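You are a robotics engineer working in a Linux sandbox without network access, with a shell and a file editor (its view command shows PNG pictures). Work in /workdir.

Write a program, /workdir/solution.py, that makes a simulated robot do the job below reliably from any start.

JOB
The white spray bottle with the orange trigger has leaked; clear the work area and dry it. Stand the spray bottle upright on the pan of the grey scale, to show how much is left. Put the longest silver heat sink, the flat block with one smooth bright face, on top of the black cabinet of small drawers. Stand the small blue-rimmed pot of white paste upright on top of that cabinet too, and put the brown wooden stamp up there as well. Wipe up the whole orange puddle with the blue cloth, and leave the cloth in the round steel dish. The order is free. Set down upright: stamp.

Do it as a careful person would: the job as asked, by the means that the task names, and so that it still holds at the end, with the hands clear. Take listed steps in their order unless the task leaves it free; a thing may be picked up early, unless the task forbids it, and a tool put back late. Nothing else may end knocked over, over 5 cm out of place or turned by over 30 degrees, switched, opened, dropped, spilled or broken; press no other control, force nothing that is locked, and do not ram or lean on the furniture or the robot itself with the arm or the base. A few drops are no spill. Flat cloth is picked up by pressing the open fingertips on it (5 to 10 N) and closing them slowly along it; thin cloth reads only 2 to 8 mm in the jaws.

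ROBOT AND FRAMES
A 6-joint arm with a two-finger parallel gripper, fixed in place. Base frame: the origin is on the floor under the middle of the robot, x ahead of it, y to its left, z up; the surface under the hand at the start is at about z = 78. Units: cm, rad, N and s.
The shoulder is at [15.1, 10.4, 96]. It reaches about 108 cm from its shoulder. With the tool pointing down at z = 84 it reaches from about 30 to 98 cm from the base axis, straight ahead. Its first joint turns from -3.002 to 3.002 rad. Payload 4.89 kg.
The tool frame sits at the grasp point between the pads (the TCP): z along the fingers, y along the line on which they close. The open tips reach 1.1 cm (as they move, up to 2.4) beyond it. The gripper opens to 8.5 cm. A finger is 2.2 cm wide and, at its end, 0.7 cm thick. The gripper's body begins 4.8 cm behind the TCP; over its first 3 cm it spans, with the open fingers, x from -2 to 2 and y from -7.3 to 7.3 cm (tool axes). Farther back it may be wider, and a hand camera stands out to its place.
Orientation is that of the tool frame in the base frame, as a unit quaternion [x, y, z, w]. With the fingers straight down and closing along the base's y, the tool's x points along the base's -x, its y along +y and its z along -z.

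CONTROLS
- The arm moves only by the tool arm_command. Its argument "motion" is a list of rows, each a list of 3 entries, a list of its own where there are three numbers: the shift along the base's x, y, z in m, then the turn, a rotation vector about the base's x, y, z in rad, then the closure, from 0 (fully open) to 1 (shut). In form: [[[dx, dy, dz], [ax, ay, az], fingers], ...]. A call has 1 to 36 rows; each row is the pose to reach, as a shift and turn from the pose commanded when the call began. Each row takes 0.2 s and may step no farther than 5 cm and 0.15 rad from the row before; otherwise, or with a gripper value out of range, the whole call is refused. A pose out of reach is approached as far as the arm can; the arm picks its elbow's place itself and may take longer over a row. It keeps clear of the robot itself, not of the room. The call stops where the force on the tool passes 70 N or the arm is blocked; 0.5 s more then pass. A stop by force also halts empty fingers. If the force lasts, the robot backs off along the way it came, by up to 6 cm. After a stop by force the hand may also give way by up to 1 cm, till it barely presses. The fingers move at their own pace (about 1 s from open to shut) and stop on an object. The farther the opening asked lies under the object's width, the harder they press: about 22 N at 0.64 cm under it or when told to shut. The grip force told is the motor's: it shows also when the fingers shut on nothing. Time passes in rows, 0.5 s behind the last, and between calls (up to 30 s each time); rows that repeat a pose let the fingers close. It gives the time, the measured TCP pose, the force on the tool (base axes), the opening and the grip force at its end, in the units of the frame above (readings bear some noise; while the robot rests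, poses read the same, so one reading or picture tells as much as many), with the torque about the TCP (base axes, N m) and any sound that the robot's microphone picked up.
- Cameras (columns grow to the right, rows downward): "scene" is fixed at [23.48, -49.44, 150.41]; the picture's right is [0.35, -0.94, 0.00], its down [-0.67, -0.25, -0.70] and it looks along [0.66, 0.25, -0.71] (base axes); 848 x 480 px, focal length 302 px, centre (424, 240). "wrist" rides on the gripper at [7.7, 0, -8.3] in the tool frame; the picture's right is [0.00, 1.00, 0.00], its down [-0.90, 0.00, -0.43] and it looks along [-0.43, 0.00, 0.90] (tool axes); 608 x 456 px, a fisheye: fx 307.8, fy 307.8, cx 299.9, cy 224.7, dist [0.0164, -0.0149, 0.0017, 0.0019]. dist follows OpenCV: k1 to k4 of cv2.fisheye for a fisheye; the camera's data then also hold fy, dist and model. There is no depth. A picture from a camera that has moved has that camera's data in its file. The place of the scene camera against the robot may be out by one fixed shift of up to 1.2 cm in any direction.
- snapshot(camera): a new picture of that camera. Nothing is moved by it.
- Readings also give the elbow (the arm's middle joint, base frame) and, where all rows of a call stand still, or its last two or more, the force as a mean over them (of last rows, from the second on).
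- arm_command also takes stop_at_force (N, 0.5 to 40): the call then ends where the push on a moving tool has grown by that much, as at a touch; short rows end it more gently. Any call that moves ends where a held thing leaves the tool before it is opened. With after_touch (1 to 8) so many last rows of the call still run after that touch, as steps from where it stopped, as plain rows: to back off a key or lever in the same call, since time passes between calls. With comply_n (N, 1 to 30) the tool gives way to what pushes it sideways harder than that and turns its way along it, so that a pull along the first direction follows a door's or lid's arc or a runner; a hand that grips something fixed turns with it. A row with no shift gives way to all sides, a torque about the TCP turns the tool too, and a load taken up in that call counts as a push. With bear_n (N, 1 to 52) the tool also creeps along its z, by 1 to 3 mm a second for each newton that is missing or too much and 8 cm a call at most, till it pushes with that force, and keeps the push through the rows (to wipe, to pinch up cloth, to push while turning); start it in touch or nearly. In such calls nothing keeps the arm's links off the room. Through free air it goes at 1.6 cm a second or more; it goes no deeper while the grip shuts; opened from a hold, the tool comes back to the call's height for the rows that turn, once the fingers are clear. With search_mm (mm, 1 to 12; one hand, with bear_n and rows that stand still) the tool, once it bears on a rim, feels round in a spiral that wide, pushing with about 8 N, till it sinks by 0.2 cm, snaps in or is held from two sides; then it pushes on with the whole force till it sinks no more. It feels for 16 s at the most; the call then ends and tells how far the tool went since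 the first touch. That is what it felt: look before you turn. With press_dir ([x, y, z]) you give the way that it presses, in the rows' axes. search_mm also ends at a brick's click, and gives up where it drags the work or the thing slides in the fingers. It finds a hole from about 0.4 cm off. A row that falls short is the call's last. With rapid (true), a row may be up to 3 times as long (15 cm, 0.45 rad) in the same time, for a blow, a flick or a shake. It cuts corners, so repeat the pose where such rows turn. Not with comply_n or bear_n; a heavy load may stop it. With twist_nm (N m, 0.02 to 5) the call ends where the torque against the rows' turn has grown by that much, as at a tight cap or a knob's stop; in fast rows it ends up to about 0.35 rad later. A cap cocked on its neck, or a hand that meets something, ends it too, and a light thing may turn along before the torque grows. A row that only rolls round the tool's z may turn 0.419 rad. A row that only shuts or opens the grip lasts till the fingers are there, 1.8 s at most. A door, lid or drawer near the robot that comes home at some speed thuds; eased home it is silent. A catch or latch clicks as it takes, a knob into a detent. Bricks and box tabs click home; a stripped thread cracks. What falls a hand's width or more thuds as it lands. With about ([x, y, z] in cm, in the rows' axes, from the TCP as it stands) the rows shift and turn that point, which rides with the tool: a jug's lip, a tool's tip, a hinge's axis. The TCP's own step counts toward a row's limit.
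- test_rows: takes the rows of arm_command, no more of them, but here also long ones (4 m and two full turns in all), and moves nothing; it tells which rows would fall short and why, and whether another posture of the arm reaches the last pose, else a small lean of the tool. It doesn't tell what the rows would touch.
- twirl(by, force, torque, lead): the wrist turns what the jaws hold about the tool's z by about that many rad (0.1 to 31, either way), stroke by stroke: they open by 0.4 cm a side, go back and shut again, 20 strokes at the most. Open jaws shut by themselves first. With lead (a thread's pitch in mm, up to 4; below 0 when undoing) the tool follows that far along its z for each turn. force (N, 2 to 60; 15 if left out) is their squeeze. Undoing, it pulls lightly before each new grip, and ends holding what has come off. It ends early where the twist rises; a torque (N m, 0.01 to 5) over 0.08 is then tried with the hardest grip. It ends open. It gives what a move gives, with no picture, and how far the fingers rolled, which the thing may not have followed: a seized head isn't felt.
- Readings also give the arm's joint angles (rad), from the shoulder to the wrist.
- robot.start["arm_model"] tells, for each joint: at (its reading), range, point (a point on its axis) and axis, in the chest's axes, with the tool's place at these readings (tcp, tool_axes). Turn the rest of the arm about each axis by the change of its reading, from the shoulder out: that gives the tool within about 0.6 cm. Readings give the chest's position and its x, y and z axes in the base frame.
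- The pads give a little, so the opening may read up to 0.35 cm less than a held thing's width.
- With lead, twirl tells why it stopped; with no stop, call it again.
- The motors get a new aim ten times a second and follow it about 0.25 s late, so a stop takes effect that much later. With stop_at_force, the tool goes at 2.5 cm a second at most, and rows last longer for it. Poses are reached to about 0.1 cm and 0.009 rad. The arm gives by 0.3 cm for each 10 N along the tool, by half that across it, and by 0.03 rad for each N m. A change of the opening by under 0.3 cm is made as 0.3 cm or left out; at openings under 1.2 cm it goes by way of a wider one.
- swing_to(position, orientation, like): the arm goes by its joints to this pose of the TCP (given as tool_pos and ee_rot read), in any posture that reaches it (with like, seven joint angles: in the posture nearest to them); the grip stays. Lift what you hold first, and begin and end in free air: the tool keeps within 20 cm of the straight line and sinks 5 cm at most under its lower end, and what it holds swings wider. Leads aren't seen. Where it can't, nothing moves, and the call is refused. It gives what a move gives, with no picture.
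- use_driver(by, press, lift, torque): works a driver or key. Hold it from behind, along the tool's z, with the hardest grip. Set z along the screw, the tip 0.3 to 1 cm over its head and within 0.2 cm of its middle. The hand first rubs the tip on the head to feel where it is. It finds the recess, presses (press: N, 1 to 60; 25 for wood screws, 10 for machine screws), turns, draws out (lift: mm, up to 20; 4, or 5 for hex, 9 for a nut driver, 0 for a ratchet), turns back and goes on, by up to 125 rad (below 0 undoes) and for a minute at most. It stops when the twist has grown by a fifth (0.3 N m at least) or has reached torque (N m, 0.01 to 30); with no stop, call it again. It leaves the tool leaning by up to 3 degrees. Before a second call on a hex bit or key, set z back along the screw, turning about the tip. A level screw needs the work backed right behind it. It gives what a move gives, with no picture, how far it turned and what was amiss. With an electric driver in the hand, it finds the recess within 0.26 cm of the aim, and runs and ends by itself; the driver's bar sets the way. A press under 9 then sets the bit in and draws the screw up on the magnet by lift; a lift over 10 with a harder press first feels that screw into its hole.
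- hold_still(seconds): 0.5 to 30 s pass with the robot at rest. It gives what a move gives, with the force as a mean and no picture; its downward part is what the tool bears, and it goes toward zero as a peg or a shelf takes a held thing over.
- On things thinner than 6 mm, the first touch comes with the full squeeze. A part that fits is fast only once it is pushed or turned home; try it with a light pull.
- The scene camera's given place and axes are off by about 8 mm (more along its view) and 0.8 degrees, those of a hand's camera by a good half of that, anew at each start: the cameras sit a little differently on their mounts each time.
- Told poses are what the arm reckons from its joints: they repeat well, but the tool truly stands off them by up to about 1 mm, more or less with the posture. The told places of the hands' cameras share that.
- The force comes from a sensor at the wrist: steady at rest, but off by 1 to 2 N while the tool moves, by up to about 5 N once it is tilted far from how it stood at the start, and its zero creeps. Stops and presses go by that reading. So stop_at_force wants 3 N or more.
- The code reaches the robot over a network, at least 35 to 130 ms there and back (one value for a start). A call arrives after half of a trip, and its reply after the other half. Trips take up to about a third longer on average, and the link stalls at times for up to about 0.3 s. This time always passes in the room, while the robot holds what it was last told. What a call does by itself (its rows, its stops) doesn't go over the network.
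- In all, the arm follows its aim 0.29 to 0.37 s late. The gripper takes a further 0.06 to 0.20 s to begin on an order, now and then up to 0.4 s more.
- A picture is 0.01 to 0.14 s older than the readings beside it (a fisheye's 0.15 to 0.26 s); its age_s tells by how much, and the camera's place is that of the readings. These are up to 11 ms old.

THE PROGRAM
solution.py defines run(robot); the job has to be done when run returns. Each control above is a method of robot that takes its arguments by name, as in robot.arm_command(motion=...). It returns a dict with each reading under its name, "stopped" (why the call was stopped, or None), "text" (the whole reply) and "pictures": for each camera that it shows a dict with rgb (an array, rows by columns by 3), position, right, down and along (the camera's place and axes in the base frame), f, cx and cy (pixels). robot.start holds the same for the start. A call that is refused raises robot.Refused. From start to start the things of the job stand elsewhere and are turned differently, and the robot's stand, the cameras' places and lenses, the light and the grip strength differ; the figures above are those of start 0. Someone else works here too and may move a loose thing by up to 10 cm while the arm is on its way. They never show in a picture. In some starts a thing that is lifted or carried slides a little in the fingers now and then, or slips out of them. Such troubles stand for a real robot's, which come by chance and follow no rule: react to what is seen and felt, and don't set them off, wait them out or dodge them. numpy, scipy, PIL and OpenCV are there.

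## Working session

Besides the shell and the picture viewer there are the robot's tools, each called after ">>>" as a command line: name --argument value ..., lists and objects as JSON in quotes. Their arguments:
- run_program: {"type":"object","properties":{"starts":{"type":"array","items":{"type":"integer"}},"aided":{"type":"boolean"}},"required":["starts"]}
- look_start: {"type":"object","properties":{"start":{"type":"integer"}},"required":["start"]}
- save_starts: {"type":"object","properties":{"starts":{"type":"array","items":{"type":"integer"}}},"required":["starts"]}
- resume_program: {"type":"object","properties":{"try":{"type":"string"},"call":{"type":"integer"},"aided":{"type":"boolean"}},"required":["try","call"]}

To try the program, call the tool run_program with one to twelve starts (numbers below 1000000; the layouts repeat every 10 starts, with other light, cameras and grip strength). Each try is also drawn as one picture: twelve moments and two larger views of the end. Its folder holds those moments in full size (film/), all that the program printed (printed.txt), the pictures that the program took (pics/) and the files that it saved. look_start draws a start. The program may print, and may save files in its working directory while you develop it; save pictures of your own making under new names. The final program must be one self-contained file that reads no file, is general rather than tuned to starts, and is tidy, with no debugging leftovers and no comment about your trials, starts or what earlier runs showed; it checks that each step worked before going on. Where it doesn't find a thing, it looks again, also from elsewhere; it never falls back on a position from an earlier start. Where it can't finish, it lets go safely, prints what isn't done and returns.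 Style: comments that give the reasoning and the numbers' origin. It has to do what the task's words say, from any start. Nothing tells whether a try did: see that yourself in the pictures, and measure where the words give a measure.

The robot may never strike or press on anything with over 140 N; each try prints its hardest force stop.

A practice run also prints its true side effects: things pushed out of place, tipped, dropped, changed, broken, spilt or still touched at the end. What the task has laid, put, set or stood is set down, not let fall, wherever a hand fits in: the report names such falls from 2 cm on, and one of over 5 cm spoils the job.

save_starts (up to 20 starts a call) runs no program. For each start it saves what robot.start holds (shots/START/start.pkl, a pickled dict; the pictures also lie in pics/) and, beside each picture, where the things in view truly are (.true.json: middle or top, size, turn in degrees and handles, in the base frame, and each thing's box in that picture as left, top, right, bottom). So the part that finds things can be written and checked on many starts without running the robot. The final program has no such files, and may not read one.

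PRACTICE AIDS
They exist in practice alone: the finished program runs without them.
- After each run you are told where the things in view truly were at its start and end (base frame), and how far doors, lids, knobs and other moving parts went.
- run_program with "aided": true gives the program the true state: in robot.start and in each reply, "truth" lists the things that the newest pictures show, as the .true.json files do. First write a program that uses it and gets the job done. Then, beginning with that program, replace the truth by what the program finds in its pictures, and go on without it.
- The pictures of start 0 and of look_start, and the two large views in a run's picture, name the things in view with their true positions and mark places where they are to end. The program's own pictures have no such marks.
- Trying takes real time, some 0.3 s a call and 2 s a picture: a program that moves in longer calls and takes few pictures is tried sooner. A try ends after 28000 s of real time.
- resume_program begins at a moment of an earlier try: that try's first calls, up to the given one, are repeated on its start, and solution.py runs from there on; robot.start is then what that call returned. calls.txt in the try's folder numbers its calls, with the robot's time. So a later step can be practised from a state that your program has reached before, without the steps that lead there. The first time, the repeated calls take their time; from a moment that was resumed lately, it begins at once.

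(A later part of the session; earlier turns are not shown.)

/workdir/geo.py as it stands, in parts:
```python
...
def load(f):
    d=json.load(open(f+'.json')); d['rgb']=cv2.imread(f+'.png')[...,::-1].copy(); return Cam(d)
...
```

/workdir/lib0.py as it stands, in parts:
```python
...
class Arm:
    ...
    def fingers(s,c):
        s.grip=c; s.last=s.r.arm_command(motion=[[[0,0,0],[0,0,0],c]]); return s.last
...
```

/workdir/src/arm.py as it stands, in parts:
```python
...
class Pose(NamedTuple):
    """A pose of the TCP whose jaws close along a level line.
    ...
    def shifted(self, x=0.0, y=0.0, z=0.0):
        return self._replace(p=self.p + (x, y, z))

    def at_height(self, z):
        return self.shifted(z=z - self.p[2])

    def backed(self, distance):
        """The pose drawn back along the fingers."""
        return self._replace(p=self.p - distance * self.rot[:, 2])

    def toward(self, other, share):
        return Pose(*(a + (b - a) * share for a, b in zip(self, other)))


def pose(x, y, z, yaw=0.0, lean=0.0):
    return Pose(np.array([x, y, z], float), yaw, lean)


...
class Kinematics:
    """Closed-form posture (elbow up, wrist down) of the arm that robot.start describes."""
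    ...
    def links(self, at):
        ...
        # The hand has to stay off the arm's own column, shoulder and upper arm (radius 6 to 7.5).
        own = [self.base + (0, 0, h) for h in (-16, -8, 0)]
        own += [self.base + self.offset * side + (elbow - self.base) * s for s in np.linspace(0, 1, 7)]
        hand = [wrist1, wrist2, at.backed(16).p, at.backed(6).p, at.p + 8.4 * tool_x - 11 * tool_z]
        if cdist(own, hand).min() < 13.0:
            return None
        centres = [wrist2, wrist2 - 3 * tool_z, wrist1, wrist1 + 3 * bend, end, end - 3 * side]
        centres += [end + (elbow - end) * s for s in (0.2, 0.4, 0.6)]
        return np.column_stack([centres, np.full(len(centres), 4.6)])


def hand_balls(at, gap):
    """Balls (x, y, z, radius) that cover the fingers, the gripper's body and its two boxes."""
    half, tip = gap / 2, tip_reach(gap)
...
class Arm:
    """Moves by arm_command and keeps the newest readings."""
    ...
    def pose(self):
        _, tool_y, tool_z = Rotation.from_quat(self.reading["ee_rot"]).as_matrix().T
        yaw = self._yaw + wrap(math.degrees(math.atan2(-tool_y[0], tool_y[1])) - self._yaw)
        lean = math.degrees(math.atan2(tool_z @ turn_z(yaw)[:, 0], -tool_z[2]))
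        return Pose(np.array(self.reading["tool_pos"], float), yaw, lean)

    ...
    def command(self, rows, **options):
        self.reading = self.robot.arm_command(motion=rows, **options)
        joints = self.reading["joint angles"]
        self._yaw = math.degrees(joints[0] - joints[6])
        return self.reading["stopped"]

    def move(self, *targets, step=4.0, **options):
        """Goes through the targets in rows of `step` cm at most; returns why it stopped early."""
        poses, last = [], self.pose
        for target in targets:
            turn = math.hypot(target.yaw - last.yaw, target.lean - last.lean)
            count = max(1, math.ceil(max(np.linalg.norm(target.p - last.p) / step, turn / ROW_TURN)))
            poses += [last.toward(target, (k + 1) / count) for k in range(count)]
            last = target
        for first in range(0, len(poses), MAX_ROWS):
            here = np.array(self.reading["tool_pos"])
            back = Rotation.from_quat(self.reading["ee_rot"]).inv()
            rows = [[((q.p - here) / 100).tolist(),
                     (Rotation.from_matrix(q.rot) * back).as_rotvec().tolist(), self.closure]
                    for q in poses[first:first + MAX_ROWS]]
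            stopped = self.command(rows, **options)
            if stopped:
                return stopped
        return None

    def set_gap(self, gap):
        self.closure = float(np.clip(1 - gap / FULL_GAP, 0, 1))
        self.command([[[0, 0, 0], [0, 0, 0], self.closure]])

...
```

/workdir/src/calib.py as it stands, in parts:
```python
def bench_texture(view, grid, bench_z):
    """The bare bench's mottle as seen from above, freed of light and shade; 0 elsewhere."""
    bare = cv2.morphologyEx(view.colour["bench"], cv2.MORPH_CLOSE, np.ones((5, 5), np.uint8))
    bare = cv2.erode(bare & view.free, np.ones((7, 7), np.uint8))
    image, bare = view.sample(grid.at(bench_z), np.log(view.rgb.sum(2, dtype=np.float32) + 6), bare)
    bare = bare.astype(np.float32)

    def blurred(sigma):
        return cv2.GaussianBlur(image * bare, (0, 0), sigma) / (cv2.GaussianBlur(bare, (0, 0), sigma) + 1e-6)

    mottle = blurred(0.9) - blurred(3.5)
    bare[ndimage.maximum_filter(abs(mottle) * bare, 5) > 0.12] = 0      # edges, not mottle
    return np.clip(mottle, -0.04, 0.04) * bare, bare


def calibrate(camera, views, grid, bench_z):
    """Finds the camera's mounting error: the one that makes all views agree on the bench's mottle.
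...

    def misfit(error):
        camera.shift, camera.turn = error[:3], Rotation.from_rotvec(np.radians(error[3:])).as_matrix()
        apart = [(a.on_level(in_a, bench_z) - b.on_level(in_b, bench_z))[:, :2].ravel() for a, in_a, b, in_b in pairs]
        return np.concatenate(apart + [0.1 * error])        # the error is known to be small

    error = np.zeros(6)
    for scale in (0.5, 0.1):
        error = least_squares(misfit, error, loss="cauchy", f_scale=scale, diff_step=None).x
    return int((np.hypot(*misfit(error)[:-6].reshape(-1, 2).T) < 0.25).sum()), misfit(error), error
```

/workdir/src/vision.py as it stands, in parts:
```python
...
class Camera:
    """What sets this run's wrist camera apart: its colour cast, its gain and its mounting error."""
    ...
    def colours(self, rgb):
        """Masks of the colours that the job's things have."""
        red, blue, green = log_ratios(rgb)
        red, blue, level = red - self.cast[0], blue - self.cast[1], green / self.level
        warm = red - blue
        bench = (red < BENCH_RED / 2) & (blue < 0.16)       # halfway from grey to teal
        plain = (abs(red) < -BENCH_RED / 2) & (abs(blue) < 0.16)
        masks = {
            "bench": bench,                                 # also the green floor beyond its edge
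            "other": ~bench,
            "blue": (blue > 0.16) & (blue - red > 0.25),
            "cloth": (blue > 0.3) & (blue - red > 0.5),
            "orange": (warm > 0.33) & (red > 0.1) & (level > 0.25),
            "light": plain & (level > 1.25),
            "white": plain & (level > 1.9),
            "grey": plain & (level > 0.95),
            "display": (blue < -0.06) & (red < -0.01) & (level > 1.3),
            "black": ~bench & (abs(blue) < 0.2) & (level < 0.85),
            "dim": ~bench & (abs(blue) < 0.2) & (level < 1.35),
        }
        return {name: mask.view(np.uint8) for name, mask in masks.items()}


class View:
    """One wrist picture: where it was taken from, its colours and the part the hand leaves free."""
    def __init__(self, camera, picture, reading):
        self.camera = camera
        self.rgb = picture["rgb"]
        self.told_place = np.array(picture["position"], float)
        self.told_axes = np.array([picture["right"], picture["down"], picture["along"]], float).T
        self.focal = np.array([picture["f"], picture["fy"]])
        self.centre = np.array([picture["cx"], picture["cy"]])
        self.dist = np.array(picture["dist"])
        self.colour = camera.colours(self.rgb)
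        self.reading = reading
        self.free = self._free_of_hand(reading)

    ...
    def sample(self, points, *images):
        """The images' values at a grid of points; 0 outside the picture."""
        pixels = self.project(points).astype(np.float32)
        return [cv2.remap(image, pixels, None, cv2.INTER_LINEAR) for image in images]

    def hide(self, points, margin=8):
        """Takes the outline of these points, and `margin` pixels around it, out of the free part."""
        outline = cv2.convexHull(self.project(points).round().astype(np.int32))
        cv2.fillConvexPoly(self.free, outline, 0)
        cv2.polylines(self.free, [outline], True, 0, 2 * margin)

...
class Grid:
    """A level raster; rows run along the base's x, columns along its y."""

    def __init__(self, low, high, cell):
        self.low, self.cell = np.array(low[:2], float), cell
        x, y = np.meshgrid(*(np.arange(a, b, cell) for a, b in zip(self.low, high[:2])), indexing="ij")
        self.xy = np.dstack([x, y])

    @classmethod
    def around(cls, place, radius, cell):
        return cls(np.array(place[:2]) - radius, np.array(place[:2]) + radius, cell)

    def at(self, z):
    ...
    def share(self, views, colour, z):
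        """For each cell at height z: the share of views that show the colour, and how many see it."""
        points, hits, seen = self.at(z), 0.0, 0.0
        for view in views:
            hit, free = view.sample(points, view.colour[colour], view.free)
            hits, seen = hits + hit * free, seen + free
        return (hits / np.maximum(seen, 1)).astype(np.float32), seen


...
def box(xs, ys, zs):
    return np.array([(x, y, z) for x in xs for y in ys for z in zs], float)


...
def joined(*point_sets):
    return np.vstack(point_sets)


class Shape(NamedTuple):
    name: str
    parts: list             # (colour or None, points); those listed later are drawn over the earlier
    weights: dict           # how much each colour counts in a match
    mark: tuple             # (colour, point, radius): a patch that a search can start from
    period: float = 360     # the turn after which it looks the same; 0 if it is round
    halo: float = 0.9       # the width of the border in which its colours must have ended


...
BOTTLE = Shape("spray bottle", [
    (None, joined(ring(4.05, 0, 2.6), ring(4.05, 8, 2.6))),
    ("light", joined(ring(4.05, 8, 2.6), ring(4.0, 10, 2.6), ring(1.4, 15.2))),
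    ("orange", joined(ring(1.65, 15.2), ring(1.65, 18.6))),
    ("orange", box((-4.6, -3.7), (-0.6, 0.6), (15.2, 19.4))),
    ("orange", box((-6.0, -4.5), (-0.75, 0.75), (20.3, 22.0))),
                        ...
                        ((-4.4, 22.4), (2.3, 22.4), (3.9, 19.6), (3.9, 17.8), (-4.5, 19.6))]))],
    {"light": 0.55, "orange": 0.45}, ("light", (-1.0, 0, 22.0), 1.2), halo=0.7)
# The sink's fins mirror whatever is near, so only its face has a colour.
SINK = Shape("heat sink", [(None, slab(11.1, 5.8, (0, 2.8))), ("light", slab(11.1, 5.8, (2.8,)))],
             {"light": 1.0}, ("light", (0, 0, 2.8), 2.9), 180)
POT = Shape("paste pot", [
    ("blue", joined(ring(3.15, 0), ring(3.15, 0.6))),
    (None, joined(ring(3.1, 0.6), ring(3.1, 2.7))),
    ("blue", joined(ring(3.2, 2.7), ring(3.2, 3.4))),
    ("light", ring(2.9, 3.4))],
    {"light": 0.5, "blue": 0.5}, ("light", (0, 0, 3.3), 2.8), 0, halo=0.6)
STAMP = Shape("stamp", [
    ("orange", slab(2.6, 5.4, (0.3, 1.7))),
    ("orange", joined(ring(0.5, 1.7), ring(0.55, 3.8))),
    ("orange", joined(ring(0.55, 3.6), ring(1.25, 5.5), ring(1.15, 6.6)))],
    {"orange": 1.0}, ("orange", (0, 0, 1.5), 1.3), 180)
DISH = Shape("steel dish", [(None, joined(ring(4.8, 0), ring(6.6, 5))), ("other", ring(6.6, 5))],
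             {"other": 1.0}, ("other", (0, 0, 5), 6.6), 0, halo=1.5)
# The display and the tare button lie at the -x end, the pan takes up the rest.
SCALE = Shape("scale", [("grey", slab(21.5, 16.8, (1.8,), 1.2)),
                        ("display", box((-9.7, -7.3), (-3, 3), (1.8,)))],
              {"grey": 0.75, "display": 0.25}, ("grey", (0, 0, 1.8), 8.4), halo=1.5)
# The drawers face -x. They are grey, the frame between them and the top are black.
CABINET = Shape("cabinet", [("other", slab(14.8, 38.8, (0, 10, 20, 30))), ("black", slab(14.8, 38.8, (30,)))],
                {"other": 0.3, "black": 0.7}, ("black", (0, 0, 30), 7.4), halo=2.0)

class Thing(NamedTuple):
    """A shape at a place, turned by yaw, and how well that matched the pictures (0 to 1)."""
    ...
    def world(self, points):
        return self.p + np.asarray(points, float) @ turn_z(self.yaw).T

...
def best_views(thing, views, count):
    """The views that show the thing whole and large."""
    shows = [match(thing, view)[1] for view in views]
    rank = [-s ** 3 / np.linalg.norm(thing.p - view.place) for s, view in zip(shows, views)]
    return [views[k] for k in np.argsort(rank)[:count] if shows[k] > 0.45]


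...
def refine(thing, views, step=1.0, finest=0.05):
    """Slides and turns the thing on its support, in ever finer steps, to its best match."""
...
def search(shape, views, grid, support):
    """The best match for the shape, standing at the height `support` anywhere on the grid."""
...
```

View /workdir/v/a.png

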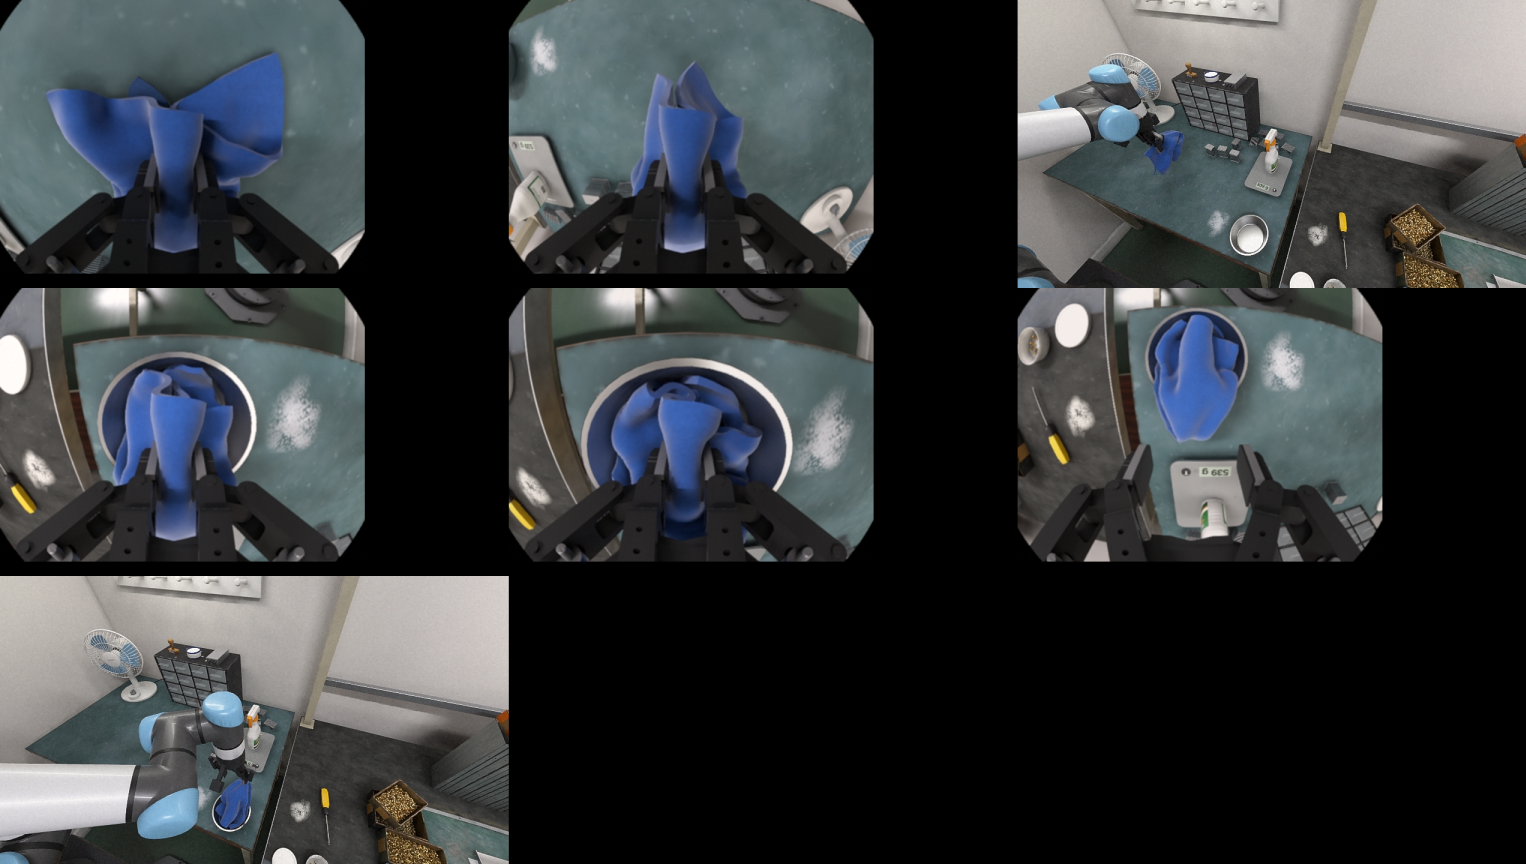

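```bash
cd /workdir && cat > src/head.py <<'EOF'
"""Clears and dries the bench after the spray bottle has leaked.

The wrist camera surveys the bench, and each thing is found by matching a simple solid model of
it to the pictures' colours. The bottle goes onto the scale; the heat sink, the pot and the stamp
go onto the cabinet. The cloth is gathered into a wad, wipes up the puddle and is left in the dish.

Units are cm, N and degrees, in the base frame.
"""
import itertools
import math
from typing import NamedTuple

import cv2
import numpy as np
from scipy import ndimage
from scipy.optimize import least_squares
from scipy.spatial.distance import cdist
from scipy.spatial.transform import Rotation

# From the description of the robot and its place.
BENCH_Z = 78.0
FULL_GAP = 8.5
MAX_ROWS = 36
ROW_TURN = 7.5          # a row may turn by 0.15 rad, which is 8.6 degrees

HIGH = BENCH_Z + 45     # the TCP's height for travel: the fingertips clear the 41 cm fan
HUB = np.array([55.0, 0.0, HIGH])       # the middle of the arm's reach, where any heading is possible
BENCH_RED, BENCH_BLUE = -0.21, 0.02     # the teal bench's log(R/G) and log(B/G) in neutral light


class Failed(Exception):
    """A step that can't be finished; the message says why."""


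def wrap(degrees):
    return (degrees + 180) % 360 - 180


def turn_z(degrees):
    c, s = math.cos(math.radians(degrees)), math.sin(math.radians(degrees))
    return np.array([[c, -s, 0], [s, c, 0], [0, 0, 1]])


def turn_y(degrees):
    c, s = math.cos(math.radians(degrees)), math.sin(math.radians(degrees))
    return np.array([[c, 0, s], [0, 1, 0], [-s, 0, c]])


def level_distance(a, b):
    return math.hypot(a[0] - b[0], a[1] - b[1])


EOF
python3 - <<'EOF'
s=open('/workdir/src/arm.py').read()
a=s.index("    def set_gap(self, gap):")
s=s[:a]+'''    def raised(self, at, z=HIGH):
        """The pose lifted to the height z, or as far toward it as the arm reaches."""
        while z > at.p[2] and not self.kinematics.reaches(at.at_height(z)):
            z -= 1.0
        return at.at_height(max(z, at.p[2]))

    def travel(self, target, z=HIGH):
        """Rises to the height z, crosses there and comes down on the target."""
        start, end = self.raised(self.pose, z), self.raised(target, z)
        path = [start, end, target]
        if not all(self.kinematics.reaches(start.toward(end, share)) for share in np.linspace(0.1, 0.9, 9)):
            middle = start.toward(end, 0.5)
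            path.insert(1, middle._replace(p=np.append(HUB[:2], middle.p[2])))
        return self.move(*path)

    def set_gap(self, gap):
        self.closure = float(np.clip(1 - gap / FULL_GAP, 0, 1))
        self.command([[[0, 0, 0], [0, 0, 0], self.closure]])

    def settle(self):
        """Lets the arm come to rest: a fisheye picture is up to 0.26 s older than its readings."""
        self.reading = self.robot.hold_still(seconds=0.5)


'''
s=s.replace('''        return np.column_stack([centres, np.full(len(centres), 4.6)])
''','''        return np.column_stack([centres, np.full(len(centres), 4.6)])

    def reaches(self, at):
        return self.links(at) is not None
''')
s=s.replace('''            count = max(1, math.ceil(max(np.linalg.norm(target.p - last.p) / step, turn / ROW_TURN)))''','''            count = math.ceil(max(np.linalg.norm(target.p - last.p) / step, turn / ROW_TURN) - 0.01)''')
open('/workdir/src/arm.py','w').write(s)

s=open('/workdir/src/vision.py').read()
s=s.replace('''            "other": ~bench,
''','''            "teal": bench & (blue > -0.1) & (level > 0.5),  # the bench alone
            "other": ~bench,
''').replace('''            "white": plain & (level > 1.9),
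''','').replace('''            "dim": ~bench & (abs(blue) < 0.2) & (level < 1.35),
''','')
s=s.replace('''    def __init__(self, low, high, cell):
        self.low, self.cell = np.array(low[:2], float), cell
        x, y = np.meshgrid(*(np.arange(a, b, cell) for a, b in zip(self.low, high[:2])), indexing="ij")
        self.xy = np.dstack([x, y])

    @classmethod
    def around(cls, place, radius, cell):
        return cls(np.array(place[:2]) - radius, np.array(place[:2]) + radius, cell)
''','''    def __init__(self, outline, cell):
        """The raster spans the points of `outline`; `inside` marks the cells within their hull."""
        outline = np.asarray(outline, float)[:, :2]
        self.low, self.cell = outline.min(0), cell
        x, y = np.meshgrid(*(np.arange(a, b, cell) for a, b in zip(self.low, outline.max(0))), indexing="ij")
        self.xy = np.dstack([x, y])
        self.inside = self.covered(outline)

    def covered(self, points, margin=0.0):
        """The cells under the points' hull, or within `margin` of it."""
        mask = np.zeros(self.xy.shape[:2], np.uint8)
        hull = cv2.convexHull(((points[:, 1::-1] - self.low[::-1]) / self.cell).round().astype(np.int32))
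        cv2.fillConvexPoly(mask, hull, 1)
        if margin:
            cv2.polylines(mask, [hull], True, 1, max(1, round(2 * margin / self.cell)))
        return mask > 0
''')
s=s.replace("        return (hits / np.maximum(seen, 1)).astype(np.float32), seen","        return (self.inside * hits / np.maximum(seen, 1)).astype(np.float32), seen")
s=s.replace('''    period: float = 360 ''','''    least: float            # the lowest match that counts as found
    period: float = 360 ''')
s=s.replace('(-1.0, 0, 22.0), 1.2), halo','(-1.0, 0, 22.0), 1.2), 0.6, halo').replace('(0, 0, 2.8), 2.9), 180)','(0, 0, 2.8), 2.9), 0.75, 180)').replace('(0, 0, 3.3), 2.8), 0, halo','(0, 0, 3.3), 2.8), 0.4, 0, halo').replace('(0, 0, 1.5), 1.3), 180)','(0, 0, 1.5), 1.3), 0.68, 180)').replace('(0, 0, 5), 6.6), 0, halo','(0, 0, 5), 6.6), 0.68, 0, halo').replace('(0, 0, 1.8), 8.4), halo','(0, 0, 1.8), 8.4), 0.6, halo').replace('(0, 0, 30), 7.4), halo','(0, 0, 30), 7.4), 0.6, 180, halo')
s=s.replace("        self.reading = reading\n","")
s+='''

def largest_patch(mask):
    labels, count = ndimage.label(mask)
    return labels == 1 + np.argmax(np.bincount(labels.ravel(), minlength=count + 2)[1:])


'''
open('/workdir/src/vision.py','w').write(s)
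s=open('/workdir/src/calib.py').read()
s=s.replace(", diff_step=None","").replace(".sum()), misfit(error), error",".sum())").replace(", bench_z):","):").replace("grid, bench_z)","grid)").replace("bench_z","BENCH_Z")
open('/workdir/src/calib.py','w').write(s+"\n\n")
EOF
cat > src/scene.py <<'EOF'
# --------------------------------------------------------------------------------------
# What is where
# --------------------------------------------------------------------------------------
# Two rows across the arm's reach; then a look ahead, at what stands by the wall, and a look back.
SURVEY = [pose(42, -32, HIGH), pose(42, 0, HIGH), pose(42, 30, HIGH),
          pose(62, 28, HIGH, 0, -5), pose(62, 0, HIGH, 0, -5), pose(62, -28, HIGH, 0, -5),
          pose(62, -12, HIGH + 3, 0, 22), pose(62, 12, HIGH + 3, 0, 22), pose(60, 0, HIGH, -150)]
# Other places and headings, for what the first pictures didn't show.
SECOND_SURVEY = [pose(55, -22, HIGH, -90), pose(52, 8, HIGH, -90, 10), pose(52, 30, HIGH, 60),
                 pose(55, 0, HIGH, 70), pose(48, -15, HIGH, 0, 12), pose(66, 15, HIGH, 0, 12)]
REACH = box((15, 115), (-65, 80), (0,))


class Scene:
    """Takes the pictures and keeps what they have shown."""

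    def __init__(self, arm):
        self.arm = arm
        self.camera = Camera(arm.robot.start["pictures"]["wrist"])
        self.views = []         # all that were taken with an empty hand
        self.things = {}
        self.bench = REACH      # the corners of the bench's top

    def look(self, at=None, z=HIGH):
        if at is not None:
            self.arm.travel(at, z)
        self.arm.settle()
        picture = self.arm.robot.snapshot(camera="wrist")["pictures"]["wrist"]
        view = View(self.camera, picture, self.arm.reading)
        if self.arm.closure < 0.5:
            self.views.append(view)
        return view

    def vantage(self, place, side=0.0):
        """A pose high over the bench from which the camera faces this place, seen from `side` cm to its left."""
        best = np.array([place[0] - 9, place[1] + side, HIGH])
        for share in np.linspace(0, 1, 21):
            p = best + share * (HUB - best)
            # The camera sits 8 cm before and above the TCP and looks 25 degrees ahead of the fingers.
            ahead = math.degrees(math.atan2(place[0] - p[0] + 8, HIGH + 8 - place[2]))
            at = Pose(p, 0.0, float(np.clip(ahead - 25, -15, 12)))
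            if self.arm.kinematics.reaches(at):
                break
        return at

    def look_at(self, place, spread=10.0):
        """Two views of a place, from either side."""
        sides = sorted((-spread, spread), key=lambda side: abs(place[1] + side - self.arm.pose.p[1]))
        return [self.look(self.vantage(place, side)) for side in sides]

    def survey(self):
        """Calibrates the camera, finds the bench and notes whatever the first pictures show."""
        for poses in (SURVEY, SECOND_SURVEY):
            for at in poses:
                self.look(at)
            grid = Grid(REACH, 1.0)
            teal = ndimage.binary_opening(grid.share(self.views, "teal", BENCH_Z)[0] > 0.45, iterations=2)
            if teal.any():
                self.bench = cv2.boxPoints(cv2.minAreaRect(grid.xy[largest_patch(teal)].astype(np.float32)))
                if calibrate(self.camera, self.views, Grid(self.bench, 0.2)) >= 100:
                    break
        else:
            raise Failed("the pictures don't agree on the bench")
        for shape in (CABINET, SCALE, DISH, BOTTLE, SINK, POT, STAMP):
            self.seek(shape, self.views)

    def seek(self, shape, views):
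        """Searches these views for the thing, on the bench and on its goal; notes it if it is there."""
        supports = [(self.bench, BENCH_Z)]
        base = self.things.get(GOALS[shape.name].shape.name) if shape.name in GOALS else None
        if base:
            supports.append((base.points, base.points[:, 2].max()))
        thing = max((search(shape, views, Grid(outline, 0.5), z) for outline, z in supports),
                    key=lambda thing: thing.score)
        return self._note(thing)

    def confirm(self, thing, views):
        """The thing as these views show it close to its expected place, or None if it isn't there."""
        thing = refine(thing, best_views(thing, views, 4), 0.6)
        return self._note(thing)

    def _note(self, thing):
        if thing.score < thing.shape.least:
            return None
        if thing.shape is CABINET:      # its top looks the same both ways round; the drawers face the robot
            thing = thing._replace(yaw=(thing.yaw + 90) % 180 - 90)
        self.things[thing.shape.name] = thing
        return thing

    def find(self, shape):
        """Where the thing is now: looks where it was last seen, then over the whole bench."""
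        last, views = self.things.get(shape.name), []
        if last:
            views = self.look_at(last.p + (0, 0, shape.mark[1][2]))
            thing = self.confirm(last, views) or self.seek(shape, views)
            if thing:
                return thing
        for poses in (SURVEY[:8], SECOND_SURVEY):
            views += [self.look(at) for at in poses]
            thing = self.seek(shape, views)
            if thing:
                return thing
        self.things.pop(shape.name, None)
        raise Failed(f"the {shape.name} can't be found")

    def flat_patch(self, views, colour, z, share):
        """The grid over the bench, and its cells that more than `share` of the views show in this colour."""
        grid = Grid(self.bench, 0.25)
        return grid, grid.share(views, colour, z)[0] > share


class Obstacles:
    """How far any point near a thing is from what the hand must not touch.

    A 0.75 cm cell over the bench counts as taken unless some picture shows the bench, the cloth
    or the puddle right through it. That covers the fan and the small parts, which have no model.
    """
    CELL = 0.75

    def __init__(self, scene, target):
        self.grid = grid = Grid(target.p + box((-36, 36), (-36, 36), (0,)), self.CELL)
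        self.levels = np.arange(BENCH_Z + 1.2, HIGH, self.CELL)
        cells = np.vstack([grid.at(z) for z in self.levels]).astype(np.float32)
        taken = np.ones(cells.shape[:2], bool)
        for view in scene.views[:len(SURVEY)] + scene.views[len(SURVEY):][-4:]:
            empty = (view.colour["bench"] | view.colour["cloth"] | view.colour["orange"]) & view.free
            empty = cv2.morphologyEx(empty, cv2.MORPH_OPEN, np.ones((5, 5), np.uint8))
            taken &= view.sample(cells, empty)[0] == 0
        taken = taken.reshape(len(self.levels), *grid.inside.shape) & grid.covered(scene.bench)
        taken[:, grid.covered(target.points, 1.0)] = False
        # Shiny flanks mirror the bench, so low things are filled in down from their tops.
        low = self.levels < BENCH_Z + 7
        taken[low] = np.logical_or.accumulate(taken[low][::-1])[::-1]
        for thing in scene.things.values():
            if thing.shape is not target.shape:
                points = thing.points
                if thing.shape is CABINET:      # the drawers' handles stand out by 1.4 cm
                    points = joined(points, thing.world(box((-8.8,), (-19, 19), (0,))))
                within = (self.levels > points[:, 2].min() - 1) & (self.levels < points[:, 2].max())
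                taken[within] |= grid.covered(points)
        self.taken = taken
        self.distance = ndimage.distance_transform_edt(~taken, self.CELL) - self.CELL / 2

    def clearance(self, balls):
        """For each ball (x, y, z, radius), the room between it and the nearest obstacle."""
        index = np.column_stack([balls[:, 2] - self.levels[0], balls[:, :2] - self.grid.low]) / self.CELL
        above = np.maximum(balls[:, 2] - self.levels[-1], 0)
        return np.hypot(ndimage.map_coordinates(self.distance, index.T, order=1, mode="nearest"), above) - balls[:, 3]


EOF
cat > src/job.py <<'EOF'
# --------------------------------------------------------------------------------------
# Moving the solid things
# --------------------------------------------------------------------------------------
class Goal(NamedTuple):
    """How a thing is held and where it goes."""
    shape: Shape            # what it is put on
    spots: tuple            # places on that, in its own axes, in the order of preference
    hold: tuple             # the TCP, in the thing's axes
    width: float            # of the thing between the jaws
    every: float            # the jaws fit at every so many degrees round it
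    leans: tuple


# The bottle hangs from its head, behind the trigger. What goes on the cabinet is held with a lean:
# an upright hand would hardly reach there, and the wrist would meet the hooks on the wall. Spots
# 12 cm apart leave room for the open fingers. The pads' lower corners stay 0.5 cm off the bench.
LEANS = (22, 28, 35)
GOALS = {
    BOTTLE.name: Goal(SCALE, ((1.8, 0),), (-0.6, 0, 21.2), 2.4, 180, (0, 12, -12)),
    SINK.name: Goal(CABINET, ((-0.5, -12), (-0.5, 0), (-0.5, 12)), (0, 0, 2.6), 5.8, 180, LEANS),
    POT.name: Goal(CABINET, ((-1.5, 0), (-1.5, -12), (-1.5, 12)), (0, 0, 2.8), 6.3, 15, LEANS),
    STAMP.name: Goal(CABINET, ((-1.5, 12), (-1.5, 0), (-1.5, -12)), (0, 0, 5.5), 2.4, 15, LEANS),
}
STANDOFF = 9.0      # the hand lines up this far back along its fingers
TRIES = 6


class Mover:
    """Takes a solid thing to its goal, looking before every touch and after every release."""

    def __init__(self, scene, shape):
        self.scene, self.arm = scene, scene.arm
        self.shape, self.goal = shape, GOALS[shape.name]

    def arrived(self, thing):
        """Whether the thing stands on its goal, with its middle well inside the edges."""
        base = self.scene.things[self.goal.shape.name]
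        x, y, z = (thing.p - base.p) @ turn_z(base.yaw)
        if base.shape is SCALE:         # the pan is 14 cm square, the bottle's foot up to 8 cm wide
            return z > 1 and math.hypot(x - self.goal.spots[0][0], y) < 3.0
        return z > 1 and abs(x) < 4.0 and abs(y) < 16.0

    def run(self):
        if self.goal.shape.name not in self.scene.things:
            self.scene.find(self.goal.shape)
        thing = self.scene.things.get(self.shape.name) or self.scene.find(self.shape)
        for _ in range(TRIES):
            if self.arrived(thing):
                return
            grasp = self.pick(thing)
            thing = grasp and self.place(grasp)
            if not thing:
                self.arm.set_gap(FULL_GAP)
                thing = self.scene.find(self.shape)
        if not self.arrived(thing):
            raise Failed(f"{TRIES} attempts didn't get it there")

    def plan(self, thing):
        """The grasp that leaves the hand and the wrist the most room."""
        obstacles, kinematics = Obstacles(self.scene, thing), self.arm.kinematics
        first = thing.yaw % self.goal.every - 360
        best, best_cost = None, math.inf
        for yaw, lean in itertools.product(np.arange(first, 360, self.goal.every), self.goal.leans):
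            grasp = Pose(thing.world(self.goal.hold), yaw, lean)
            ready = grasp.backed(STANDOFF)
            path = [grasp, grasp.backed(3), ready, ready.shifted(z=8), self.arm.raised(ready, ready.p[2] + 18)]
            links = [kinematics.links(at) for at in path]
            if any(balls is None for balls in links):
                continue
            room = obstacles.clearance(np.vstack(links + [hand_balls(at, FULL_GAP) for at in path]))
            # Room beyond 2 cm is worth nothing; then little turning and little lean decide.
            cost = (-min(room.min(), 2.0) + 0.05 * np.maximum(1 - room, 0).sum()
                    + abs(yaw) / 200 + abs(lean - self.goal.leans[0]) / 30)
            if cost < best_cost:
                best, best_cost = grasp, cost
        if best is None:
            raise Failed("it is out of reach")
        return best

    def pick(self, thing):
        """Lifts the thing off its support; returns the grasp, or None if it has to be found anew."""
        arm, scene = self.arm, self.scene
        grasp = self.plan(thing)
        # Someone may move it while the hand is on its way, so look from above and again from close by.
        for near in (False, True):
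            ready = grasp.backed(STANDOFF)
            view = scene.look(ready, ready.p[2]) if near else scene.look(arm.raised(ready))
            seen = scene.confirm(thing, [view])
            turn = wrap(2 * (seen.yaw - thing.yaw)) / 2 if seen else 0
            if not seen or level_distance(seen.p, thing.p) > 1.5 or abs(turn) > 15:
                return None
            thing, grasp = seen, Pose(seen.world(self.goal.hold), grasp.yaw + turn, grasp.lean)
        if arm.move(grasp.backed(5), grasp, step=0.5, stop_at_force=10) and arm.pose.p[2] > grasp.p[2] + 0.6:
            arm.move(grasp.backed(STANDOFF), step=2)
            return None
        arm.set_gap(0)
        if abs(arm.gap - self.goal.width) > 0.7:
            arm.set_gap(FULL_GAP)
            arm.move(grasp.backed(STANDOFF), step=2)
            return None
        # Close to the cabinet the drawers' handles overhang the thing: draw it out from under them.
        clear = grasp.shifted(z=0.5)
        cabinet = scene.things.get(CABINET.name)
        if cabinet and thing.p[2] < BENCH_Z + 1:
            x, y, _ = ((thing.points - cabinet.p) @ turn_z(cabinet.yaw)).T
            if abs(y).min() < 20:
                clear = clear._replace(p=clear.p - max(0.0, x.max() + 11) * turn_z(cabinet.yaw)[:, 0])
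        arm.move(grasp.shifted(z=0.5), clear, clear.backed(5), step=1)
        return grasp

    def holding(self):
        return self.arm.gap > 0.5 * self.goal.width

    def target(self, grasp):
        """The hand's pose, and the thing, once it stands on the first free spot of its goal."""
        base, thing = self.scene.things[self.goal.shape.name], self.scene.things[self.shape.name]
        top = base.points[:, 2].max()
        others = [other.p for other in self.scene.things.values() if other is not thing and other.p[2] > top - 1]
        spot = max((base.world((x, y, top - base.p[2])) for x, y in self.goal.spots),
                   key=lambda spot: min([10.0] + [level_distance(spot, other) for other in others]))
        placed = Thing(self.shape, spot, thing.yaw - grasp.yaw + base.yaw)
        return Pose(placed.world(self.goal.hold), base.yaw, grasp.lean), placed

    def place(self, grasp):
        """Sets the held thing down on its goal; returns it as seen there, or None if it got lost."""
        arm, scene = self.arm, self.scene
        down, placed = self.target(grasp)
        over = down.shifted(z=7)
        carry = max(over.p[2], grasp.p[2] + 10)     # 10 cm under its foot clear the dish and the small parts
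        if self.holding():
            arm.travel(over, carry)
        if self.holding() and self.goal.shape is SCALE:     # the scale is loose, too
            view = scene.look()
            view.hide(placed.points + (0, 0, 7))
            scene.confirm(scene.things[SCALE.name], [view]) or scene.seek(SCALE, [view])
            down, placed = self.target(grasp)
            arm.move(down.shifted(z=7))
        if self.holding():
            self.touch_down(down)
        if not self.holding():
            return None
        self.let_go()
        return scene.confirm(placed, [scene.look()])

    def touch_down(self, down):
        """Lowers the held thing till its support takes it; it may have slid down in the fingers."""
        if not self.arm.move(down.shifted(z=2.5), step=1, stop_at_force=4):
            self.arm.move(down.shifted(z=-1.5), step=0.12, stop_at_force=5)

    def let_go(self):
        self.arm.set_gap(FULL_GAP)
        self.arm.move(self.arm.pose.backed(STANDOFF), step=2)


EOF
cat > src/main_rigid.py <<'EOF'
def run(robot):
    scene = Scene(Arm(robot))
    scene.survey()
    for shape in (BOTTLE, SINK, POT, STAMP):
        try:
            Mover(scene, shape).run()
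        except Failed as error:
            print(f"Not done: {shape.name}: {error}")
    scene.look_at(scene.things[CABINET.name].p + (0, 0, 30))
    scene.look_at(scene.things[SCALE.name].p + (0, 0, 10))
    for at in SURVEY[:6]: scene.look(at)
EOF
cat > src/devwrap.py <<'EOF'


# ---- development logging (not part of the final program)
import pickle, traceback, sys
_run = run
def run(robot):
    out = open('log.txt', 'w'); L = []
    def P(*x): print(*x, file=out, flush=True)
    globals()['P'] = P
    def who():
        f = sys._getframe(2); n = []
        while f:
            if f.f_code.co_name not in ('command', 'move', 'run', '<listcomp>', '<genexpr>', 'look') and f.f_globals is globals(): n.append(f.f_code.co_name)
            f = f.f_back
        return '<'.join(n[:3])
    class R:
        start = robot.start; Refused = robot.Refused; last = robot.start; n = 0
        def __getattr__(self, k):
            def call(**kw):
                r = getattr(robot, k)(**kw); self.n += 1
                if k == 'snapshot':
                    L.append(dict(pictures=r['pictures'], truth=r.get('truth', []), reading={a: self.last[a] for a in ('tool_pos', 'ee_rot', 'finger_gap')}, tag=who(), call=self.n))
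                    P(f'#{self.n} view {len(L)-1}', who())
                elif 'tool_pos' in r:
                    self.last = r
                    extra = [l for l in r['text'].split('\n') if 'sound' in l or 'hear' in l or 'microph' in l]
                    if k != 'hold_still' or extra: P(f"#{self.n} {r['time_s']:.0f}s", who(), np.round(r['tool_pos'], 1).tolist(), 'Fz', r['force'][2], 'gap', r['finger_gap'], ('STOP ' + r['stopped'][:110]) if r['stopped'] else '', extra or '')
                return r
            return call
    note = Scene._note
    def _note(self, t):
        P('  note', t.shape.name, t.p.round(1).tolist(), round(t.yaw), round(t.score, 2), '' if t.score >= t.shape.least else 'REJECTED', getattr(t, 'lie', '')); return note(self, t)
    Scene._note = _note
    try: _run(R())
    except Exception: traceback.print_exc(file=out); traceback.print_exc(); out.flush()
    pickle.dump(dict(start={k: v for k, v in robot.start.items()}, views=L), open('log.pkl', 'wb'))
EOF
cat > build.sh <<'EOF'
#!/bin/bash
# usage: build.sh main_file [dev]
cd /workdir; cat src/head.py src/arm.py src/vision.py src/calib.py src/scene.py src/job.py $( [ -f src/cloth.py ] && echo src/cloth.py ) src/$1.py $( [ -n "$2" ] && echo src/devwrap.py ) > solution.py; python3 -m py_compile solution.py && wc -l solution.py
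EOF
chmod +x build.sh; ./build.sh main_rigid dev
cat > t3.py <<'EOF'
import pickle,numpy as np
exec(open('solution.py').read())
for s in range(0,20):
    st=pickle.load(open(f'shots/{s}/start.pkl','rb')); K=Kinematics(st)
    print(s,np.round(st['tool_pos']),np.round(st['chest position'],1),[int(K.reaches(q)) for q in SURVEY+SECOND_SURVEY])
EOF
python3 t3.py
```

```text
963 solution.py
0 [ 38. -10. 130.] [-0.  0. 96.] [1, 1, 1, 1, 1, 1, 1, 1, 1, 1, 1, 1, 1, 1, 1]
1 [ 39.   4. 132.] [-0.  0. 96.] [1, 1, 1, 1, 1, 1, 1, 1, 1, 1, 1, 1, 1, 1, 1]
2 [ 40. -37. 127.] [-0.  0. 96.] [1, 1, 1, 1, 1, 1, 1, 1, 1, 1, 1, 1, 1, 1, 1]
3 [ 38.  -5. 132.] [ 0. -0. 96.] [1, 1, 1, 1, 1, 1, 1, 1, 1, 1, 1, 1, 1, 1, 1]
4 [ 51.  -3. 124.] [-0.  0. 96.] [1, 1, 1, 1, 1, 1, 1, 1, 1, 1, 1, 1, 1, 1, 1]
5 [ 33.  20. 136.] [-0. -0. 96.] [1, 1, 1, 1, 1, 1, 1, 1, 1, 1, 1, 1, 1, 1, 1]
6 [ 38.   7. 132.] [-0. -0. 96.] [1, 1, 1, 1, 1, 1, 1, 1, 1, 1, 1, 1, 1, 1, 1]
7 [ 38.  -8. 133.] [-0.  0. 96.] [1, 1, 1, 1, 1, 1, 1, 1, 1, 1, 1, 1, 1, 1, 1]
8 [ 31. -23. 130.] [-0.  0. 96.] [1, 1, 1, 1, 1, 1, 1, 1, 1, 1, 1, 1, 1, 1, 1]
9 [ 41. -17. 135.] [-0.  0. 96.] [1, 1, 1, 1, 1, 1, 1, 1, 1, 1, 1, 1, 1, 1, 1]
10 [ 46.  11. 124.] [ 0. -0. 96.] [1, 1, 1, 1, 1, 1, 1, 1, 1, 1, 1, 1, 1, 1, 1]
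11 [ 35.  35. 124.] [-0.  0. 96.] [1, 1, 1, 1, 1, 1, 1, 1, 1, 1, 1, 1, 1, 1, 1]
12 [ 33. -21. 130.] [ 0. -0. 96.] [1, 1, 1, 1, 1, 1, 1, 1, 1, 1, 1, 1, 1, 1, 1]
13 [ 39. -28. 128.] [-0. -0. 96.] [1, 1, 1, 1, 1, 1, 1, 1, 1, 1, 1, 1, 1, 1, 1]
14 [ 39.   0. 131.] [ 0.  0. 96.] [1, 1, 1, 1, 1, 1, 1, 1, 1, 1, 1, 1, 1, 1, 1]
15 [ 37.  12. 134.] [-0. -0. 96.] [1, 1, 1, 1, 1, 1, 1, 1, 1, 1, 1, 1, 1, 1, 1]
16 [ 29.  26. 136.] [ 0. -0. 96.] [1, 1, 1, 1, 1, 1, 1, 1, 1, 1, 1, 1, 1, 1, 1]
17 [ 38.  -9. 133.] [-0.  0. 96.] [1, 1, 1, 1, 1, 1, 1, 1, 1, 1, 1, 1, 1, 1, 1]
18 [ 34. -18. 129.] [ 0. -0. 96.] [1, 1, 1, 1, 1, 1, 1, 1, 1, 1, 1, 1, 1, 1, 1]
19 [ 38.   9. 135.] [ 0. -0. 96.] [1, 1, 1, 1, 1, 1, 1, 1, 1, 1, 1, 1, 1, 1, 1]
```

>>> run_program --starts '[11,13]' --aided true

```text
start 11: the program ran to its end; ended at 326 s after 198 calls; force stops 0; side effects: long sink tipped; picture: runs/009_start11/film.png
truly, at the start (base frame, cm): bench cleaner bottle middle [41.5, -11.3, 89.2], turned -65.0 degrees; parts scale pan top [71.8, -36.0, 79.8], turned -90.0 degrees; long heat sink middle [53.5, -12.8, 79.4], turned 131.0 degrees; small parts cabinet top top [94.0, 2.0, 108.0], turned -90.0 degrees; thermal paste pot middle [82.4, 18.0, 79.7], turned -169.0 degrees; rubber stamp middle [73.5, 34.5, 81.3], turned -90.0 degrees; microfibre cloth middle [48.1, 34.9, 78.3], its own corners [[31.6, 51.8, 78.3], [31.3, 19.5, 78.4], [63.6, 18.7, 78.3], [63.8, 50.9, 78.5]], 100% lying open; steel dish middle [39.6, -42.0, 80.5], turned 101.0 degrees
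truly, at the end (base frame, cm): bench cleaner bottle middle [70.3, -35.9, 91.0], turned 0.0 degrees; long heat sink middle [60.5, -6.5, 80.9], turned 144.0 degrees; rubber stamp middle [91.5, 13.8, 111.3], turned -128.0 degrees; microfibre cloth middle [48.1, 34.9, 78.3], its own corners [[31.6, 51.8, 78.3], [31.3, 19.5, 78.4], [63.6, 18.7, 78.3], [63.8, 50.9, 78.5]], 100% lying open; steel dish middle [39.6, -42.0, 80.5], turned 101.0 degrees; bench cleaner bottle trigger middle [67.2, -36.0, 97.8], turned to -0.0 degrees (shut 0.0, open 20.0); top right small parts cabinet drawer middle [93.5, -12.6, 102.8], slid to 0.0 (shut 0.0, open 12.5); second right small parts cabinet drawer middle [93.5, -12.6, 95.5], slid to 0.0 (shut 0.0, open 12.5); small heat sink middle [72.0, -17.0, 80.9], turned -90.0 degrees
truly, parts that move: bench cleaner bottle trigger turns from 0 (shut) to 20 (open) degrees: -0 at the start, -0 to -0 on the way, -0 at the end; desk fan vanes turns from 0 (shut) to 180 (open) degrees: 0 at the start, 0 to 0 on the way, 0 at the end; top left small parts cabinet drawer slides from 0 (shut) to 125 (open) mm: 0 at the start, 0 to 0 on the way, 0 at the end; top second small parts cabinet drawer slides from 0 (shut) to 125 (open) mm: 0 at the start, 0 to 0 on the way, 0 at the end; second left small parts cabinet drawer slides from 0 (shut) to 125 (open) mm: 0 at the start, 0 to 0 on the way, 0 at the end; top third small parts cabinet drawer slides from 0 (shut) to 125 (open) mm: 0 at the start, 0 to 0 on the way, 0 at the end; top right small parts cabinet drawer slides from 0 (shut) to 125 (open) mm: 0 at the start, 0 to 0 on the way, 0 at the end; second third small parts cabinet drawer slides from 0 (shut) to 125 (open) mm: 0 at the start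, 0 to 0 on the way, 0 at the end
Not done: heat sink: 6 attempts didn't get it there

start 13: the program ran to its end; ended at 205 s after 124 calls; force stops 0; side effects: none; picture: runs/009_start13/film.png
truly, at the start (base frame, cm): bench cleaner bottle middle [42.8, -23.4, 89.2], turned 37.0 degrees; parts scale pan top [71.8, -41.0, 79.8], turned -90.0 degrees; long heat sink middle [41.0, -9.5, 79.4], turned 102.0 degrees; small parts cabinet top top [94.0, -3.0, 108.0], turned -90.0 degrees; thermal paste pot middle [82.5, 9.4, 79.7], turned -92.0 degrees; rubber stamp middle [73.5, 29.5, 81.3], turned -90.0 degrees; microfibre cloth middle [48.1, 29.9, 78.3], its own corners [[31.6, 46.9, 78.3], [31.3, 14.5, 78.4], [63.6, 13.7, 78.3], [63.8, 46.0, 78.5]], 100% lying open; steel dish middle [42.5, -46.9, 80.5], turned -170.0 degrees; bench cleaner bottle trigger middle [40.4, -25.2, 96.0], turned to -0.0 degrees (shut 0.0, open 20.0)
truly, at the end (base frame, cm): bench cleaner bottle middle [70.3, -41.0, 91.0], turned 1.0 degrees; parts scale pan top [71.8, -41.0, 79.8], turned -90.0 degrees; long heat sink middle [93.0, -15.1, 109.4], turned -179.0 degrees; small parts cabinet top top [94.0, -3.0, 108.0], turned -90.0 degrees; thermal paste pot middle [92.2, -3.1, 109.7], turned -91.0 degrees; rubber stamp middle [91.7, 8.9, 111.3], turned -143.0 degrees; microfibre cloth middle [48.1, 29.9, 78.3], its own corners [[31.6, 46.9, 78.3], [31.3, 14.5, 78.4], [63.6, 13.7, 78.3], [63.8, 46.0, 78.5]], 100% lying open; steel dish middle [42.5, -46.9, 80.5], turned -170.0 degrees; bench cleaner bottle trigger middle [67.2, -41.1, 97.8], turned to -0.0 degrees (shut 0.0, open 20.0); top right small parts cabinet drawer middle [93.5, -17.6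, 102.8], slid to 0.0 (shut 0.0, open 12.5); top third small parts cabinet drawer middle [93.5, -7.9, 102.8], slid to 0.0 (shut 0.0, open 12.5); second right small parts cabinet drawer middle [93.5, -17.6, 95.5], slid to 0.0 (shut 0.0, open 12.5); small heat sink middle [72.0, -22.0, 80.9], turned -90.0 degrees
truly, parts that move: bench cleaner bottle trigger turns from 0 (shut) to 20 (open) degrees: -0 at the start, -0 to -0 on the way, -0 at the end; desk fan vanes turns from 0 (shut) to 180 (open) degrees: 0 at the start, 0 to 0 on the way, 0 at the end; top left small parts cabinet drawer slides from 0 (shut) to 125 (open) mm: 0 at the start, 0 to 0 on the way, 0 at the end; second left small parts cabinet drawer slides from 0 (shut) to 125 (open) mm: 0 at the start, 0 to 0 on the way, 0 at the end; top second small parts cabinet drawer slides from 0 (shut) to 125 (open) mm: 0 at the start, 0 to 0 on the way, 0 at the end; top third small parts cabinet drawer slides from 0 (shut) to 125 (open) mm: 0 at the start, 0 to 0 on the way, 0 at the end; top right small parts cabinet drawer slides from 0 (shut) to 125 (open) mm: 0 at the start, 0 to 0 on the way, 0 at the end; second second small parts cabinet drawer slides from 0 (shut) to 125 (open) mm: 0 at the start, 0 to 0 on the way, 0 at the end
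```

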